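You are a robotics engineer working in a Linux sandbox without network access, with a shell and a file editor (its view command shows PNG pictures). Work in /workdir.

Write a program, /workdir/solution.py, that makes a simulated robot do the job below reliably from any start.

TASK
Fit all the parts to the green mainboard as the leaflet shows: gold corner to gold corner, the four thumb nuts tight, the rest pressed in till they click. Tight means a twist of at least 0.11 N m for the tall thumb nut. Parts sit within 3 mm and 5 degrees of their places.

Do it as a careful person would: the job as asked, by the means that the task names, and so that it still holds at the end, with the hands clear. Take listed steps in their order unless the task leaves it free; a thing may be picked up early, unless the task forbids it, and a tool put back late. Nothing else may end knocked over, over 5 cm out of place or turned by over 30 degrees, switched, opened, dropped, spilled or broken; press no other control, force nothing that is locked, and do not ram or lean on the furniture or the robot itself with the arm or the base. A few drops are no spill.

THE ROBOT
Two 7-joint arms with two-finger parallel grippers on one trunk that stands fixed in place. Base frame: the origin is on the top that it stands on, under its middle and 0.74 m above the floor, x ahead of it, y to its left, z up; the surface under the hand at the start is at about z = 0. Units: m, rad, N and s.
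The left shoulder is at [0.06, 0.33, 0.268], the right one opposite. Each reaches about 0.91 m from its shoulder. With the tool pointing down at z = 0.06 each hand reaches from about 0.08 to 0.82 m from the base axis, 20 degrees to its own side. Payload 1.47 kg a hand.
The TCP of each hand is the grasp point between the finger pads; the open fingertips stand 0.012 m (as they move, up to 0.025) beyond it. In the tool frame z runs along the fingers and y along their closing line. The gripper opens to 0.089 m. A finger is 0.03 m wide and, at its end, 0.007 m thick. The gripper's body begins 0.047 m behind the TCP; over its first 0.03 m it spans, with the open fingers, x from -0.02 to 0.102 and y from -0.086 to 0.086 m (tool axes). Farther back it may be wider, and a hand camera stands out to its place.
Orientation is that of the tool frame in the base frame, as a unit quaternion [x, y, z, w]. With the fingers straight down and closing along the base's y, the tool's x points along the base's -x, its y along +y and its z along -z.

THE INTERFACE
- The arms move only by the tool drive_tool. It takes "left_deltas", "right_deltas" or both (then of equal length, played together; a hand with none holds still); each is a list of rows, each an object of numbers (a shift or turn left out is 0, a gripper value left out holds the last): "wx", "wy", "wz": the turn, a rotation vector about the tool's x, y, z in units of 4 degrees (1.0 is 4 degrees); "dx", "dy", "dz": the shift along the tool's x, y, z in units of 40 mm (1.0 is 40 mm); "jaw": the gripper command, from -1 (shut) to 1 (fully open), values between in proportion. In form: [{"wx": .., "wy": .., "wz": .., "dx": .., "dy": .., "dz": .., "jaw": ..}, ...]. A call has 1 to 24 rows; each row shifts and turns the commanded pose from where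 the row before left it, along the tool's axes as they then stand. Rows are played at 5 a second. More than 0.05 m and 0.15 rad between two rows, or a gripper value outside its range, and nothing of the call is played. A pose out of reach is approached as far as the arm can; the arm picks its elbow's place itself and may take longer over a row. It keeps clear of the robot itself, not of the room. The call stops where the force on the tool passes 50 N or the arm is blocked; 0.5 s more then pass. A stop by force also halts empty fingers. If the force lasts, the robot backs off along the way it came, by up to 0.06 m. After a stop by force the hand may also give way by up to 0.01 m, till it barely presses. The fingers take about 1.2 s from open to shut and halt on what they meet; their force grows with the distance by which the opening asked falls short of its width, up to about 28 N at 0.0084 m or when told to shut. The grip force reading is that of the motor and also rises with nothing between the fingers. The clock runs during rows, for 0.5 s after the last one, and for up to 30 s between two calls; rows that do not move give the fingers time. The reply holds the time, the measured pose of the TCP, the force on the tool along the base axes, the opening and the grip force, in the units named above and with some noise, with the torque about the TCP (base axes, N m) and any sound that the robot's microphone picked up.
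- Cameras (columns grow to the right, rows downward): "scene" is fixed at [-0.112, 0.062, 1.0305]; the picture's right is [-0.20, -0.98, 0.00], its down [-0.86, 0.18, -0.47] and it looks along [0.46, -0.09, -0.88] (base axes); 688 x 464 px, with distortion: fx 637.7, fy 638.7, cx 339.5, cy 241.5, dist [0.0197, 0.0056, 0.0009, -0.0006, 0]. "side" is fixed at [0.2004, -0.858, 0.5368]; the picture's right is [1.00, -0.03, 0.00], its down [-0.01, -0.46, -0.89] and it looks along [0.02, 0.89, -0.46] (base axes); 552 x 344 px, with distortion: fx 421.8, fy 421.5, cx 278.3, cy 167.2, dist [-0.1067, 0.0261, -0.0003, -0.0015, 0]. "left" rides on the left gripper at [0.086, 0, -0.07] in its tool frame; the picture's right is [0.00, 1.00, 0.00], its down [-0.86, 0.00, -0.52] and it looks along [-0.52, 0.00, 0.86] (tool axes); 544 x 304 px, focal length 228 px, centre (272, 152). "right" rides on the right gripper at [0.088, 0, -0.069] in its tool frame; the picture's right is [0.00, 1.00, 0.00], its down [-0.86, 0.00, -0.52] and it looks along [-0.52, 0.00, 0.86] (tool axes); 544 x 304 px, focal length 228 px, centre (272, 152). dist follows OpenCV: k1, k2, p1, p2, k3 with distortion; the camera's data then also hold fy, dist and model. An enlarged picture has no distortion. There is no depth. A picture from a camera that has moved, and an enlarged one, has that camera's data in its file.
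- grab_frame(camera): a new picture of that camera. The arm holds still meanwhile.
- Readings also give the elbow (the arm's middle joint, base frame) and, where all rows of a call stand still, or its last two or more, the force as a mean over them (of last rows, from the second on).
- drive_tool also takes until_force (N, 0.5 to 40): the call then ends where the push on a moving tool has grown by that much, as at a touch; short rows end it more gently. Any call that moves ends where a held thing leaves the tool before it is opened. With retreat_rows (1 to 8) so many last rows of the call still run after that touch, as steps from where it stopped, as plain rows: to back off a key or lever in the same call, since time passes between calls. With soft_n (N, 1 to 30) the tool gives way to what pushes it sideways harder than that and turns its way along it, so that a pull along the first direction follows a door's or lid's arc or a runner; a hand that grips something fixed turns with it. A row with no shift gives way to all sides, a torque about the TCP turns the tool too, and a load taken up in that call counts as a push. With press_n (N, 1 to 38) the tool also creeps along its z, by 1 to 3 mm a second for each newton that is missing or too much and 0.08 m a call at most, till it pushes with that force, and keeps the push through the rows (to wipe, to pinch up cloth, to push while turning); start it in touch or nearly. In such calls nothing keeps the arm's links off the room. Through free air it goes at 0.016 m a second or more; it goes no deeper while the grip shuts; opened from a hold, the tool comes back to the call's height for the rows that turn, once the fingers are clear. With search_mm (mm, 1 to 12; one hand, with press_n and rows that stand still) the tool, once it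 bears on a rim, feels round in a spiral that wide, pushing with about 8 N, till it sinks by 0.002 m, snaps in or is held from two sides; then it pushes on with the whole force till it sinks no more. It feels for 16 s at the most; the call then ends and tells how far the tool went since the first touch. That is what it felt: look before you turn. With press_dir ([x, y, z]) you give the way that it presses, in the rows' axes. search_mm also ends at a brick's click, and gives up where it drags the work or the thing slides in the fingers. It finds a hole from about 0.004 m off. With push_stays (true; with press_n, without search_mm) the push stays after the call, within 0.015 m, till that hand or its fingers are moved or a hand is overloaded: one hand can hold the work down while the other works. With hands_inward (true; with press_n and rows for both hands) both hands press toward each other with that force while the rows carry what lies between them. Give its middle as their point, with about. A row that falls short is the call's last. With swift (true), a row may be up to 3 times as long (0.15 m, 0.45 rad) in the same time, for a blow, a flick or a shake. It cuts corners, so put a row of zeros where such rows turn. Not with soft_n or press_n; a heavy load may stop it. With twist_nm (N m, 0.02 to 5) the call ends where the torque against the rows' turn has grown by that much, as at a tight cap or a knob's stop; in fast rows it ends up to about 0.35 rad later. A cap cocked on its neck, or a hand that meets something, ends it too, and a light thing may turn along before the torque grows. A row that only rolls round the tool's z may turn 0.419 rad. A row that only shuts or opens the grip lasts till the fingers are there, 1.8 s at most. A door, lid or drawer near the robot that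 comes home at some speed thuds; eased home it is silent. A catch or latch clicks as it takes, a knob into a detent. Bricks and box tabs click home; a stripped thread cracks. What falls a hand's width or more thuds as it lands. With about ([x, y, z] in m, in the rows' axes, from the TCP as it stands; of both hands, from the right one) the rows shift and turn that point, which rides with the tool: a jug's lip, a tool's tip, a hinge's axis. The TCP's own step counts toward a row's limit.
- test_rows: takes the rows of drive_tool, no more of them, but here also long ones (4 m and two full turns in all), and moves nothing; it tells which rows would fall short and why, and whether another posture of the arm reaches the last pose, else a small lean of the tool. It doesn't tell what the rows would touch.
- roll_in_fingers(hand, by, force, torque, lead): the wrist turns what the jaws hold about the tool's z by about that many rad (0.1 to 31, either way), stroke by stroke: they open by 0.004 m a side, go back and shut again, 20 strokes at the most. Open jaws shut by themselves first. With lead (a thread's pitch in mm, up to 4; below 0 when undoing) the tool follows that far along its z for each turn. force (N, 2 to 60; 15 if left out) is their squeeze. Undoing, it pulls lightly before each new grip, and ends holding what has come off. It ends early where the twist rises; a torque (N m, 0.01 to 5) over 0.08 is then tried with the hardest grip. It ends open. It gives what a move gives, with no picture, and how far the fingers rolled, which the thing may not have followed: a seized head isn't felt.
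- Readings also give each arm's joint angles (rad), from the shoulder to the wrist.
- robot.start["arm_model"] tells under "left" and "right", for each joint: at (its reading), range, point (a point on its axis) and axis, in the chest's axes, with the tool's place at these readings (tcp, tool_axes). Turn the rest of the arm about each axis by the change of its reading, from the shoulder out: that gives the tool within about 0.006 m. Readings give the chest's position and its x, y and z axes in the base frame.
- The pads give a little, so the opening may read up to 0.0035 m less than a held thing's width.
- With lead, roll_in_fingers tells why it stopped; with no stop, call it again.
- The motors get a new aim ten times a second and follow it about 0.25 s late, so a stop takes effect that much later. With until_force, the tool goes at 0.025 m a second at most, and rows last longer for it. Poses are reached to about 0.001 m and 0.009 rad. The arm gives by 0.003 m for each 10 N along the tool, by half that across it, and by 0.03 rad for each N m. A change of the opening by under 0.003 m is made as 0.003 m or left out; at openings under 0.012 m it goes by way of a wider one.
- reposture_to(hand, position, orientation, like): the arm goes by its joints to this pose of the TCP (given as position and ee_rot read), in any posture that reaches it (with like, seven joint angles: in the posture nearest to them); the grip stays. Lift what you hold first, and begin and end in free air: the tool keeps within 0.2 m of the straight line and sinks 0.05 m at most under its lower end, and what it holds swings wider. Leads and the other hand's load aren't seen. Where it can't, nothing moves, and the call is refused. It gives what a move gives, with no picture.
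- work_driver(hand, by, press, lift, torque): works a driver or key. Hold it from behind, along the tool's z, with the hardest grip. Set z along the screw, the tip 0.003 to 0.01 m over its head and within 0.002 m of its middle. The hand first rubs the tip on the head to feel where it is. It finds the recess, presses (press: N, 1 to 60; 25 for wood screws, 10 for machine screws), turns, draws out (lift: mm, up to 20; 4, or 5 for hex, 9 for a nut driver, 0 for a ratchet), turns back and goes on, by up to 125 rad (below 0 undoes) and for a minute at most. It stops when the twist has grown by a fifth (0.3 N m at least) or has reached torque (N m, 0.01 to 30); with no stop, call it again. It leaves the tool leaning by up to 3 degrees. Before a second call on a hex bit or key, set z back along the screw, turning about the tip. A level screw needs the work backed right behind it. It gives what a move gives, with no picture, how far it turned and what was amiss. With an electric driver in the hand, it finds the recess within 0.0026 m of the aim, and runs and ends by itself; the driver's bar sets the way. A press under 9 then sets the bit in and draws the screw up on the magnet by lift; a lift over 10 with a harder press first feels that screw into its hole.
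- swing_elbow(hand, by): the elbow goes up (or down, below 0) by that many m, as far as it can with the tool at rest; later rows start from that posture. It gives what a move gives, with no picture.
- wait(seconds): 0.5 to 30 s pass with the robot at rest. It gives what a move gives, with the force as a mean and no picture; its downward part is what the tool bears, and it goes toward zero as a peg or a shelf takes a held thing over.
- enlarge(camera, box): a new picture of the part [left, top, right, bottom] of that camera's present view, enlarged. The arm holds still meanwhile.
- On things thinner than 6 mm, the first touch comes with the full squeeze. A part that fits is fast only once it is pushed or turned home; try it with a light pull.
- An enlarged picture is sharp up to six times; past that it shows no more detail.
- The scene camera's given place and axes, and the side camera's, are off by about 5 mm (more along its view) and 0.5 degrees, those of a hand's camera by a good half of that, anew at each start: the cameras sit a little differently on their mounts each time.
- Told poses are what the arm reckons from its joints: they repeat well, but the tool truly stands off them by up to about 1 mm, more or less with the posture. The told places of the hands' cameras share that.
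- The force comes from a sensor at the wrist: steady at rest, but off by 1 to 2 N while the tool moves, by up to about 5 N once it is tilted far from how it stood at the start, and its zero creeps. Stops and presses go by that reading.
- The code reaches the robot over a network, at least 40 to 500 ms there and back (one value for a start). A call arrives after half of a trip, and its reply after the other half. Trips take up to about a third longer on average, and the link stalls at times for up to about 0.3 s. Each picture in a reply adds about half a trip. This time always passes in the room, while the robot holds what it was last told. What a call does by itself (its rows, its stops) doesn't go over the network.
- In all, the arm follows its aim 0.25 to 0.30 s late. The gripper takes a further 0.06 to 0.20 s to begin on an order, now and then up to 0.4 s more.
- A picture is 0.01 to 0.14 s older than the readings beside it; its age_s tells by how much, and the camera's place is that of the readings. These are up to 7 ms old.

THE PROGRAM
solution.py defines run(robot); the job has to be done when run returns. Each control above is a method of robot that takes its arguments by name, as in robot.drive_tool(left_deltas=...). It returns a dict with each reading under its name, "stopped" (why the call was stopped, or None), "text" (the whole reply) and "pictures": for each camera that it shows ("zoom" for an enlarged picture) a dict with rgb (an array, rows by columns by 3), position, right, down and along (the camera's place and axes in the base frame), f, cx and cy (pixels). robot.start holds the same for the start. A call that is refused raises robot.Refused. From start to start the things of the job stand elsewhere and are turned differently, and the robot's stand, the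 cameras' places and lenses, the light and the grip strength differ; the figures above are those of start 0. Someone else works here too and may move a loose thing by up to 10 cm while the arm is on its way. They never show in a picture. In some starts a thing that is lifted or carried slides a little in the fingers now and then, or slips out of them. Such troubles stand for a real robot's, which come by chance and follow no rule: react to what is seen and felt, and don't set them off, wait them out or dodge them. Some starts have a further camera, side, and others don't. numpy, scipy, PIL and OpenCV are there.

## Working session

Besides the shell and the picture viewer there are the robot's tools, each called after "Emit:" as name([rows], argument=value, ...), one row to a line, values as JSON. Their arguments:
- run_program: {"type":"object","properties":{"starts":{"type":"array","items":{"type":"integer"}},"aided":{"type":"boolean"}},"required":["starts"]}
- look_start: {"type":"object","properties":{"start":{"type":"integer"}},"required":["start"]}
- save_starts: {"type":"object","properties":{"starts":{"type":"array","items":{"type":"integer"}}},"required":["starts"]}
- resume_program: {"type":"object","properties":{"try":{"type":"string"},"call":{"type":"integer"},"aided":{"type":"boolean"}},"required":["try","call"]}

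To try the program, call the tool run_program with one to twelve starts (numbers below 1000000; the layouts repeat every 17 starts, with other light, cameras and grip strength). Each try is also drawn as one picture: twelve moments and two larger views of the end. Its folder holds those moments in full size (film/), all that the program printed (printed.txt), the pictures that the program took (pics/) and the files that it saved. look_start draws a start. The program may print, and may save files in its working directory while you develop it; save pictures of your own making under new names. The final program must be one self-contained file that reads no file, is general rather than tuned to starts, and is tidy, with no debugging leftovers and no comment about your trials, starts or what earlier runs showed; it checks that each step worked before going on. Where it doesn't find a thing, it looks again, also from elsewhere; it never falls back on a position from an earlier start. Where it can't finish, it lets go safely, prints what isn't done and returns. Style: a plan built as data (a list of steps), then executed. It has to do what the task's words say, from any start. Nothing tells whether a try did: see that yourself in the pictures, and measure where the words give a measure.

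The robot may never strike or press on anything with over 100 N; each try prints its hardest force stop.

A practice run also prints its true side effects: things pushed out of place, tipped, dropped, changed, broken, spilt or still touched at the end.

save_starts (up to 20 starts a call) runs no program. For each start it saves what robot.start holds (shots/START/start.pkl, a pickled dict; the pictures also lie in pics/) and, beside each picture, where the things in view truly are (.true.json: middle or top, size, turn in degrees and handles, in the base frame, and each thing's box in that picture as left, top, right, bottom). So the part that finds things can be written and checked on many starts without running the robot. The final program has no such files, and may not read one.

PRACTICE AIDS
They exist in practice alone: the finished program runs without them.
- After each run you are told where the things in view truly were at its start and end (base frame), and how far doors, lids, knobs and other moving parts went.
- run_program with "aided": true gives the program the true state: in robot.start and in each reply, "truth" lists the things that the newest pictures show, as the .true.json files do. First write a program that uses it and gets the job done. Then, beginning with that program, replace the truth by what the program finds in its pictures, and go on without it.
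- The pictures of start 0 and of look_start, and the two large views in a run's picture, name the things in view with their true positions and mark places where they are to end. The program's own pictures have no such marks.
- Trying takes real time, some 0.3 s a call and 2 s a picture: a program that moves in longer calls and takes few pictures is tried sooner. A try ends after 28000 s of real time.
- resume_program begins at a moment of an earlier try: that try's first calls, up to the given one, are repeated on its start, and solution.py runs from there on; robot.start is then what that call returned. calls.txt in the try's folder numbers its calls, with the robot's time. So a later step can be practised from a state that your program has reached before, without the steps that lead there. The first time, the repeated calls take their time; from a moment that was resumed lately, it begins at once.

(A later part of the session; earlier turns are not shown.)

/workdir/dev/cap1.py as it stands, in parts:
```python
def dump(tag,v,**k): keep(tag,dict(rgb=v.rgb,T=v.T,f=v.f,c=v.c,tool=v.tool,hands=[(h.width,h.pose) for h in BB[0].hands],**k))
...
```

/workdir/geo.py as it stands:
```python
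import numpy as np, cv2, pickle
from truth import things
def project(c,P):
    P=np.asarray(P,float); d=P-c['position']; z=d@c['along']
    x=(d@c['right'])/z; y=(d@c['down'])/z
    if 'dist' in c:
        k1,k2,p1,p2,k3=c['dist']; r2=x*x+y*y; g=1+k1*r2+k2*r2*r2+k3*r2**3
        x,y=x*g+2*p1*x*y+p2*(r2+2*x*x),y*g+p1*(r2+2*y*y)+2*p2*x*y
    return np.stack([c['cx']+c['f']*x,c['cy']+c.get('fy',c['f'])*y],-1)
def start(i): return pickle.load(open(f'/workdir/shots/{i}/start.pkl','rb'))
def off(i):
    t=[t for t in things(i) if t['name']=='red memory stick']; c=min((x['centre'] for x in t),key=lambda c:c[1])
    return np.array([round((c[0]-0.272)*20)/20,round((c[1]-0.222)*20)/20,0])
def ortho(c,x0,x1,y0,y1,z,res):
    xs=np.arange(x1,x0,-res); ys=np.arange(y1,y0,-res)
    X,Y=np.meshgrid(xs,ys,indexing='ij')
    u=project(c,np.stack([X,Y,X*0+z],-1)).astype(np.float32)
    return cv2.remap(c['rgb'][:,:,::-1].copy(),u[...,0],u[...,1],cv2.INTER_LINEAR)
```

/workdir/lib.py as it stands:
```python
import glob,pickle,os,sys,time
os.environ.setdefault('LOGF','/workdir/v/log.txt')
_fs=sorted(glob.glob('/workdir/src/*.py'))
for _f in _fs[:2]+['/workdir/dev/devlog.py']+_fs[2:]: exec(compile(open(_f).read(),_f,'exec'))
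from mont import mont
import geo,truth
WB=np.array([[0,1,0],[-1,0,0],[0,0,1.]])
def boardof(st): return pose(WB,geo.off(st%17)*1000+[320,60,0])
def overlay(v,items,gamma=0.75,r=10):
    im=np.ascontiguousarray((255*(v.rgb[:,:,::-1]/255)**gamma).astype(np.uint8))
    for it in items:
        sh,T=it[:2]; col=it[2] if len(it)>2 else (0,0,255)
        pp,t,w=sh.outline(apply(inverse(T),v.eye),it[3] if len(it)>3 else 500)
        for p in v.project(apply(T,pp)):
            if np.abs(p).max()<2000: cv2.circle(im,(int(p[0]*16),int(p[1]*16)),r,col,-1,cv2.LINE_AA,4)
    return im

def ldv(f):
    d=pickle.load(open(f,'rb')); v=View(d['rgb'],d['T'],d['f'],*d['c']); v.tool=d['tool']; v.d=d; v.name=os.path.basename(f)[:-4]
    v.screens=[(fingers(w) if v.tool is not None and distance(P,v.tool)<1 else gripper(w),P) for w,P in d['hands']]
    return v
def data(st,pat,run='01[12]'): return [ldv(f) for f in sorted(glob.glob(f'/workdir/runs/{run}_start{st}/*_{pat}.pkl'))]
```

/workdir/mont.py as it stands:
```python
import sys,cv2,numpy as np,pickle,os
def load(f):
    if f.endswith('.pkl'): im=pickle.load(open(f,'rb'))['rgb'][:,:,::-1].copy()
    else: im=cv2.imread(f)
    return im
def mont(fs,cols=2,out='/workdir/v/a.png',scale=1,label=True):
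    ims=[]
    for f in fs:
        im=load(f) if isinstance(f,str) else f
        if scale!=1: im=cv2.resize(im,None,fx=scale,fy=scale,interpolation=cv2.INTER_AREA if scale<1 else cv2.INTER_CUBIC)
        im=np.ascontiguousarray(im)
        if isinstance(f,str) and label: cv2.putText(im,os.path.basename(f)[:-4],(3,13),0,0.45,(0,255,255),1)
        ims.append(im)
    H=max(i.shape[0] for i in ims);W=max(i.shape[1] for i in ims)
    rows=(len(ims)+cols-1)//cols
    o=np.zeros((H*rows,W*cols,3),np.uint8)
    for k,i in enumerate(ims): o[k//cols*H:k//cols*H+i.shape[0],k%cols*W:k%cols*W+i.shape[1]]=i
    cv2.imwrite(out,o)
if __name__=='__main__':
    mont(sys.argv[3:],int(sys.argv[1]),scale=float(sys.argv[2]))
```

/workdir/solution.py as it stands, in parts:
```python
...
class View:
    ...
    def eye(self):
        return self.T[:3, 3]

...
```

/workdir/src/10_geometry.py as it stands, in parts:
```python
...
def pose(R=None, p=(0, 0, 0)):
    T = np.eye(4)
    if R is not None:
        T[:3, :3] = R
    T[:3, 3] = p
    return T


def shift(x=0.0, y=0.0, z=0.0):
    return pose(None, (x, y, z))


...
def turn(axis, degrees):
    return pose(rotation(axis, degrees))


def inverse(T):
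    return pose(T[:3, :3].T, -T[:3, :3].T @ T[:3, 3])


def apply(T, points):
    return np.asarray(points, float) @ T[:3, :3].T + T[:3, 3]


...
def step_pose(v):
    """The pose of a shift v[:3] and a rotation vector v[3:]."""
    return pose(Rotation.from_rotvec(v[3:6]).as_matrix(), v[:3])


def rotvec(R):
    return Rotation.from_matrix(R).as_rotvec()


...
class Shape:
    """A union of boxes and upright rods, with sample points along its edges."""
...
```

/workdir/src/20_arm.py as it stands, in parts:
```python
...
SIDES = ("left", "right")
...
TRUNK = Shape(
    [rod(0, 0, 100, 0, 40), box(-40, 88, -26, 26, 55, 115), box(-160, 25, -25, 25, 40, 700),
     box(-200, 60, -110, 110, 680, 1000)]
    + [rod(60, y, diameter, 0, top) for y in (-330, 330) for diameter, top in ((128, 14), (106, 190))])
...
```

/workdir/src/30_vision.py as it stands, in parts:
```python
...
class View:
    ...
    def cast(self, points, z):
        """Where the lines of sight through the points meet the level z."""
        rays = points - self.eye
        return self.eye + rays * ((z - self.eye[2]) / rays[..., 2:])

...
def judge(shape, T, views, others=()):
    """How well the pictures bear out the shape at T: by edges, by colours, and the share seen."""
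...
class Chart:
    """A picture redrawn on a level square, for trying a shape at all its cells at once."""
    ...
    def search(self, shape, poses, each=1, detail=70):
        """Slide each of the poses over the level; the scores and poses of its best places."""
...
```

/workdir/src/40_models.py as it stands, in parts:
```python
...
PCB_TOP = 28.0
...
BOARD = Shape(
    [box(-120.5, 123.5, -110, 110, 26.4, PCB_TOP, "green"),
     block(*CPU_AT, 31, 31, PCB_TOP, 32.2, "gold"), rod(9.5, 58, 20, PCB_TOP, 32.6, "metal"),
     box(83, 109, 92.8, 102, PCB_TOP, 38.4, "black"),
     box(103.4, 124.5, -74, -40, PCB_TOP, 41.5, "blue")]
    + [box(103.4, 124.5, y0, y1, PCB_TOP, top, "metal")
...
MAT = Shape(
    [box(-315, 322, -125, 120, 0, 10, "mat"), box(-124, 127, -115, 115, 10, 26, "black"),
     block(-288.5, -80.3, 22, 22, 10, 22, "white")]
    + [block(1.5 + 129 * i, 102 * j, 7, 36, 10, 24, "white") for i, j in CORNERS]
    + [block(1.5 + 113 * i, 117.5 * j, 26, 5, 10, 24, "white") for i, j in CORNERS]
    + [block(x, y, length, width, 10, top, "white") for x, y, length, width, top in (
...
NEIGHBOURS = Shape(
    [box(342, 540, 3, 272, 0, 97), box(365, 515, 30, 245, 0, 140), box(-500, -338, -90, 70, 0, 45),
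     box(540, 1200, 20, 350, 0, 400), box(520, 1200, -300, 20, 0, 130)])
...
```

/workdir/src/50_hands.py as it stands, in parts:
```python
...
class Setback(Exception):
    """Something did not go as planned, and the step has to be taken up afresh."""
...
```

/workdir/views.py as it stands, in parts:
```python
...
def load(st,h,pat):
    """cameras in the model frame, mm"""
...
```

```bash
cd /workdir; cat > src/62_survey.py <<'E'
# ---------------------------------------------------------------------------
# Finding the board, and squaring the cameras up with it
# ---------------------------------------------------------------------------

def board_from_above(view):
    """The pose of the board in a picture of the whole bench, or None."""
    chart = Chart(view, (330, 0, PCB_TOP), 520, 3.0)
    _, T = chart.search(BOARD, [shift(330) @ turn(Z, a) for a in range(0, 360, 4)], detail=200)[0]
    T = fit(BOARD, T, [view], (10, 10, 0.01, 0.01, 0.01, 3), (4, 3, 2, 1.5), most=600)
    edges, colours, seen = judge(BOARD, T, [view])
    return T if edges > 0.4 and colours > 0.35 and seen > 0.8 else None


def looked_at(view, z):
    return view.cast(view.eye + view.T[:3, :3] @ np.r_[(view.size / 2 - view.c) / view.f, 1], z)


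def board_in(view, guess, near):
    """The pose of the board as one picture has it; near tells that the guess is close."""
    point = looked_at(view, PCB_TOP)
    if not near:
        guess = Chart(view, point, 130, 1.5).search(BOARD, [guess], detail=500)[0][1]
    return fit(BOARD, guess, [view], (4, 4, 6, 0.6, 0.6, 0.6),
               (3, 2, 1.2, 0.8, 0.5, 0.3)[2 * near:], pivot=pose(None, point), most=900)


def square_up(shots, board):
    """From each hand's pictures of the board: its camera's error, its bias, and the board's pose."""
    def unpack(x):
        return ([(step_pose(v[:6]), v[6:]) for v in x[:18].reshape(2, 9)],
                board @ step_pose([x[18], x[19], 0, 0, 0, x[20]]))

    def correction(x, k, view):
        error, bias = unpack(x)[0][k]
        return shift(*bias) @ view.T @ error @ inverse(view.T)

    def misses(x):
        rows = [x[:18] / np.tile([3, 3, 3, 0.008, 0.008, 0.008, 0.6, 0.6, 0.45], 2)]
        for (k, view), T, point in zip(views, seen, points):
            D = correction(x, k, view) @ T @ inverse(unpack(x)[1])
            rows.append(np.r_[(apply(D, point) - point) / 0.3, rotvec(D[:3, :3]) / 0.002])
        return np.concatenate(rows)

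    views = [(k, view) for k, own in enumerate(shots) for view in own]
    points = [looked_at(view, PCB_TOP) for _, view in views]
    x = np.zeros(21)
    for near in (False, True, True):
        seen = [board_in(view, inverse(correction(x, k, view)) @ unpack(x)[1], near) for k, view in views]
        x = least_squares(misses, x, loss="soft_l1", x_scale="jac").x
    say('CAL', np.sqrt((misses(x)[18:].reshape(-1,6)**2).mean(0))*[.3,.3,.3,.115,.115,.115], x[6:9], x[15:18], x[:3], x[9:12])  # DEV
    if np.median(np.abs(misses(x))) > 1.5:
        raise Setback("the hand cameras' pictures of the board do not agree")
    return unpack(x)
E
cat > t_cal.py <<'E'
exec(open('lib.py').read())
CAL={}
say=lambda *a: print(*a[1:],end=' ')
for st in range(17,34):
    t=time.time(); w=data(st,'whole')[0]; B=w.d['B']
    B0=board_from_above(w)
    hs,Bf=square_up([data(st,'cal_'+h) for h in SIDES],B0); D=inverse(B)@Bf
    tiles=data(st,'tile')
    S=fit(BOARD,B0,[w,tiles[2],tiles[3]],(5,5,10,.6,.6,.6),(2,1.2,.8,.5),most=900)
    C=Bf@inverse(S)
    for v in tiles: v.T=C@v.T
    M=inverse(Bf)@fit(MAT,Bf,tiles,(2,2,.1,.01,.01,.01),(2,1.2,.8,.5),most=900)
    CAL[st]=(hs,Bf,C)
    print(st,'B',D[:2,3],np.degrees(rotvec(D[:3,:3]))[2].round(2),'mat',M[:2,3],f'{time.time()-t:.0f}s')
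pickle.dump(CAL,open('cal.pkl','wb'))
E
python3 t_cal.py
```

```text
[0.25 0.27 0.43 0.08 0.11 0.06] [-0.51 -0.43  0.09] [0.53 0.44 0.19] [-1.07 -1.37 -0.09] [ 0.94  0.04 -9.62] 17 B [1.44 0.9 ] -0.01 mat [-1.48  0.08] 6s
[0.16 0.18 0.38 0.05 0.06 0.06] [-0.23  0.34  0.25] [ 0.23 -0.34  0.47] [0.64 0.7  2.51] [ 1.19  2.24 -0.17] 18 B [ 1.13 -0.65] 0.27 mat [ 0.14 -0.4 ] 6s
[0.29 0.19 0.34 0.11 0.17 0.05] [-0.13 -0.65  0.07] [0.13 0.66 0.2 ] [ 0.32 -0.79  2.72] [-3.47  1.89  5.4 ] 19 B [ 2.11 -0.42] 0.17 mat [-0.14  0.76] 5s
[0.21 0.24 0.37 0.1  0.07 0.06] [-0.46 -0.22  0.42] [ 0.46  0.22 -0.08] [-1.57  2.2   3.18] [-4.34  0.74 -0.42] 20 B [1.83 0.44] 0.13 mat [ 0.12 -0.09] 5s
[0.25 0.26 0.54 0.07 0.09 0.07] [0.49 0.35 1.11] [-0.48 -0.34 -0.36] [-1.85 -3.41  0.49] [ 3.23  1.29 -1.  ] 21 B [ 1.73 -0.56] 0.02 mat [-0.93 -0.09] 5s
[0.26 0.1  0.23 0.06 0.11 0.05] [-0.05  0.33  0.04] [ 0.05 -0.33 -0.06] [ 1.43 -2.87 -0.12] [-0.58 -0.73  2.05] 22 B [ 1.69 -0.87] 0.13 mat [-1.11 -0.14] 5s
[0.21 0.3  0.32 0.09 0.06 0.05] [-0.06  0.93  0.03] [ 0.06 -0.92 -0.07] [-0.1  -2.14 -1.28] [ 1.89 -1.2  -0.24] 23 B [ 0.75 -1.08] 0.02 mat [-1.57 -0.2 ] 5s
[0.18 0.13 0.57 0.07 0.1  0.07] [-0.34  0.3   0.24] [ 0.34 -0.3  -0.  ] [-0.76 -0.81  2.46] [2.26 1.03 1.75] 24 B [2.06 0.27] -0.02 mat [-1.68  0.06] 5s
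[0.16 0.12 0.26 0.05 0.09 0.04] [-0.56  0.58  0.24] [ 0.56 -0.58 -0.3 ] [ 0.98 -1.38 -0.05] [-0.06 -0.64  0.51] 25 B [ 1.13 -0.49] 0.19 mat [-1.21 -0.02] 5s
[0.17 0.08 0.46 0.08 0.12 0.06] [ 0.31 -0.02  0.08] [-0.31  0.03 -0.1 ] [1.8  1.42 4.13] [-2.28 -0.78 -1.47] 26 B [ 0.33 -0.48] -0.03 mat [-0.75 -0.24] 5s
[0.17 0.16 0.4  0.07 0.08 0.03] [-0.19  0.43  0.48] [ 0.19 -0.44  0.22] [-4.12 -0.22 -0.59] [-0.23  1.59  6.02] 27 B [ 1.51 -0.66] 0.1 mat [0.5  0.04] 5s
[0.14 0.09 0.36 0.1  0.08 0.06] [-0.26  0.28  0.1 ] [ 0.26 -0.28  0.15] [ 5.96 -0.54  3.7 ] [ 0.25 -1.2   2.28] 28 B [2.15 0.38] 0.08 mat [-0.86  0.34] 6s
[0.22 0.11 0.31 0.08 0.12 0.07] [-0.11 -0.54  0.4 ] [ 0.11  0.52 -0.12] [ 2.59 -2.81 -3.62] [1.76 4.05 4.48] 29 B [0.02 0.33] 0.21 mat [-1.11  0.13] 6s
[0.22 0.22 0.42 0.08 0.1  0.05] [-0.2   0.45  0.09] [ 0.2  -0.45  0.19] [ 0.31 -0.22  5.26] [ 1.12  0.97 -5.86] 30 B [ 1.05 -1.18] 0.24 mat [-1.02 -0.07] 5s
[0.22 0.4  0.45 0.16 0.09 0.06] [-0.72  0.68 -0.61] [ 0.73 -0.67  0.57] [1.69 1.87 1.14] [ 3.1  -2.03 -1.  ] 31 B [2.61 1.25] 0.02 mat [-1.42  0.28] 5s
[0.36 0.23 0.61 0.05 0.13 0.07] [0.23 0.15 0.53] [-0.22 -0.15  0.24] [-0.65 -0.7   3.48] [-0.06 -1.1  -3.2 ] 32 B [-0.33 -0.97] 0.28 mat [-0.19 -0.16] 5s
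[0.15 0.14 0.29 0.07 0.08 0.06] [-0.33 -0.03  0.08] [ 0.33  0.04 -0.17] [ 0.07 -3.31  6.83] [-0.85 -0.02  4.89] 33 B [1.56 0.08] -0.01 mat [0.63 0.36] 5s
```

```bash
cd /workdir; cat >> lib.py <<'E'
def tiles_of(st):
    hs,B,C=pickle.load(open('/workdir/cal.pkl','rb'))[st]; vs=data(st,'whole')+data(st,'tile')
    for v in vs: v.T=C@v.T
    return B,vs
E
cat > t_m.py <<'E'
exec(open('lib.py').read())
HOLD=Shape([s for s in MAT.solids if abs(s[0]+s[1])/2>140 and s[6]!='mat'],step=2)
TRAY=Shape([s for s in MAT.solids if abs(s[0]+s[1])/2<140 and s[6]!='mat'],step=2)
SLAB=Shape(MAT.solids[:1],step=4)
for nm,sh in (('hold',HOLD),('tray',TRAY),('slab',SLAB)):
    r=[]
    for st in range(17,34):
        B,vs=tiles_of(st); r.append((inverse(B)@fit(sh,B,vs[1:],(2,2,.01,.001,.001,.001),(1.5,1.2,.8,.5),most=1500))[:2,3])
    print(nm,np.median(r,0),np.std(r,0))
B,vs=tiles_of(23); mont([overlay(v,[(HOLD,B,(0,0,255),3000),(TRAY,B,(0,255,0),3000),(SLAB,B,(0,255,255)),(TRUNK,np.eye(4),(255,0,255),9000),(NEIGHBOURS,B,(255,255,0),5000)],r=6) for v in (vs[1],vs[3],vs[5],vs[6])],2)
E
python3 t_m.py
```

```text
hold [-1.35  0.58] [0.39 0.34]
tray [-0.15 -0.58] [0.69 0.62]
slab [0.65 0.05] [0.42 0.23]
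```

View /workdir/v/a.png

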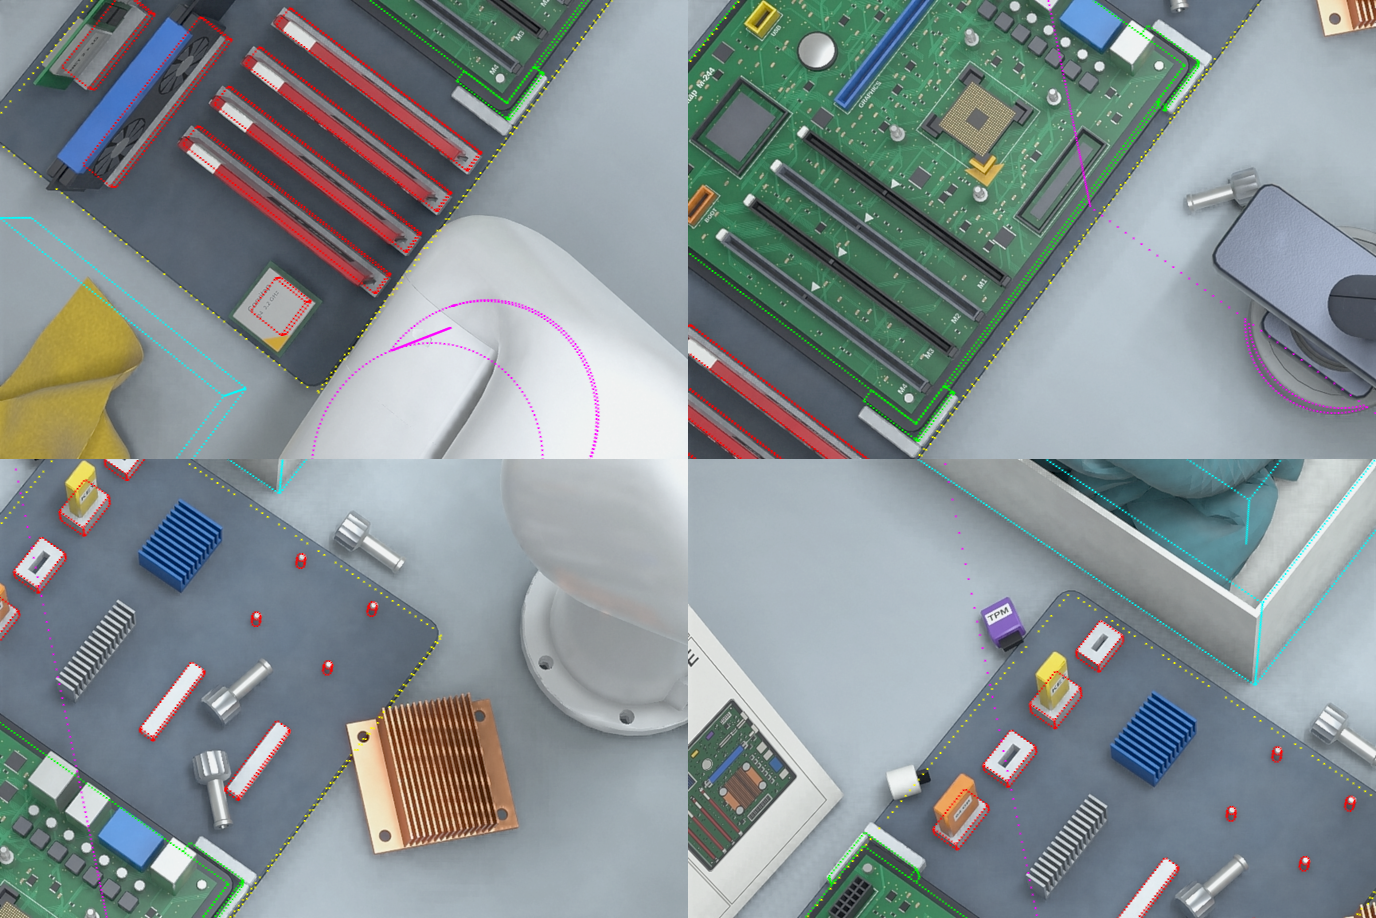

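```bash
cd /workdir && ls -la && ls src dev runs && wc -l src/*
```

```text
total 224
drwxr-xr-x  9 agent agent  4096 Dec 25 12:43 .
drwxr-xr-x 22 root  root   4096 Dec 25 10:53 ..
-rw-r--r--  1 agent agent  3376 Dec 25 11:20 ba.py
-rw-r--r--  1 agent agent   515 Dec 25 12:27 build.py
-rw-r--r--  1 agent agent 13042 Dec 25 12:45 cal.pkl
-rw-r--r--  1 agent agent  2613 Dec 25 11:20 cal14.pkl
-rw-r--r--  1 agent agent   484 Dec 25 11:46 d_beep.py
-rw-r--r--  1 agent agent  1581 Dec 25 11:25 d_board.py
-rw-r--r--  1 agent agent   687 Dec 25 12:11 d_cu.py
-rw-r--r--  1 agent agent  2758 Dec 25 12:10 d_fix.py
-rw-r--r--  1 agent agent   972 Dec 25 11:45 d_key.py
-rw-r--r--  1 agent agent  5224 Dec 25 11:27 d_parts.py
drwxr-xr-x  2 agent agent  4096 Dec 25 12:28 dev
-rw-r--r--  1 agent agent  2276 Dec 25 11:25 dims.py
-rw-r--r--  1 agent agent  1603 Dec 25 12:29 fake.py
-rw-r--r--  1 agent agent   961 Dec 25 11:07 geo.py
-rwxr-xr-x  1 agent agent   382 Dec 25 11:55 lg.sh
-rw-r--r--  1 agent agent  1348 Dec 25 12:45 lib.py
-rw-r--r--  1 agent agent     0 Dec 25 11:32 log.txt
-rw-r--r--  1 agent agent   951 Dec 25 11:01 mont.py
-rw-r--r--  1 agent agent  6482 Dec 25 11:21 mounts.pkl
drwxr-xr-x  2 agent agent  4096 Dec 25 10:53 pics
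drwxr-xr-x 40 agent agent  4096 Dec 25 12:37 runs
drwxr-xr-x 19 agent agent  4096 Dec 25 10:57 shots
-rw-r--r--  1 agent agent 47806 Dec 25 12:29 solution.py
drwxr-xr-x  2 agent agent  4096 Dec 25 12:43 src
drwxr-xr-x  3 agent agent  4096 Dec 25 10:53 start0
-rw-r--r--  1 agent agent   599 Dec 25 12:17 t_all.py
-rw-r--r--  1 agent agent   826 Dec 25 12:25 t_balls.py
-rw-r--r--  1 agent agent   545 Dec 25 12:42 t_board.py
-rw-r--r--  1 agent agent   656 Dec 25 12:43 t_cal.py
-rw-r--r--  1 agent agent   177 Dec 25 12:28 t_dry.py
-rw-r--r--  1 agent agent  1083 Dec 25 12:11 t_env.py
-rw-r--r--  1 agent agent  1001 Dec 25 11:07 t_fk.py
-rw-r--r--  1 agent agent  1077 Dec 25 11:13 t_grip.py
-rw-r--r--  1 agent agent   493 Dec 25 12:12 t_leaf.py
-rw-r--r--  1 agent agent   705 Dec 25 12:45 t_m.py
-rw-r--r--  1 agent agent   630 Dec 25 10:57 truth.py
drwxr-xr-x  2 agent agent  4096 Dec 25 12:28 v
-rw-r--r--  1 agent agent  2389 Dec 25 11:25 views.py
dev:
base0.py
cap1.py
devlog.py
e1.py
e2.py
e3.py
exp.py
exp2.py
kin0.py

runs:
002_start14
003_start14
004_start14
005_start14
006_start0
006_start1
006_start14
006_start6
007_start1
007_start10
007_start11
007_start13
007_start14
007_start3
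008_start14
009_start1
009_start10
009_start14
009_start16
009_start3
010_start10
011_start17
011_start18
011_start19
011_start20
011_start21
011_start22
011_start23
011_start24
011_start25
012_start26
012_start27
012_start28
012_start29
012_start30
012_start31
012_start32
012_start33

src:
00_head.py
10_geometry.py
20_arm.py
30_vision.py
40_models.py
50_hands.py
60_looking.py
62_survey.py
    9 src/00_head.py
  265 src/10_geometry.py
  122 src/20_arm.py
  233 src/30_vision.py
  178 src/40_models.py
  242 src/50_hands.py
   66 src/60_looking.py
   53 src/62_survey.py
 1168 total
```

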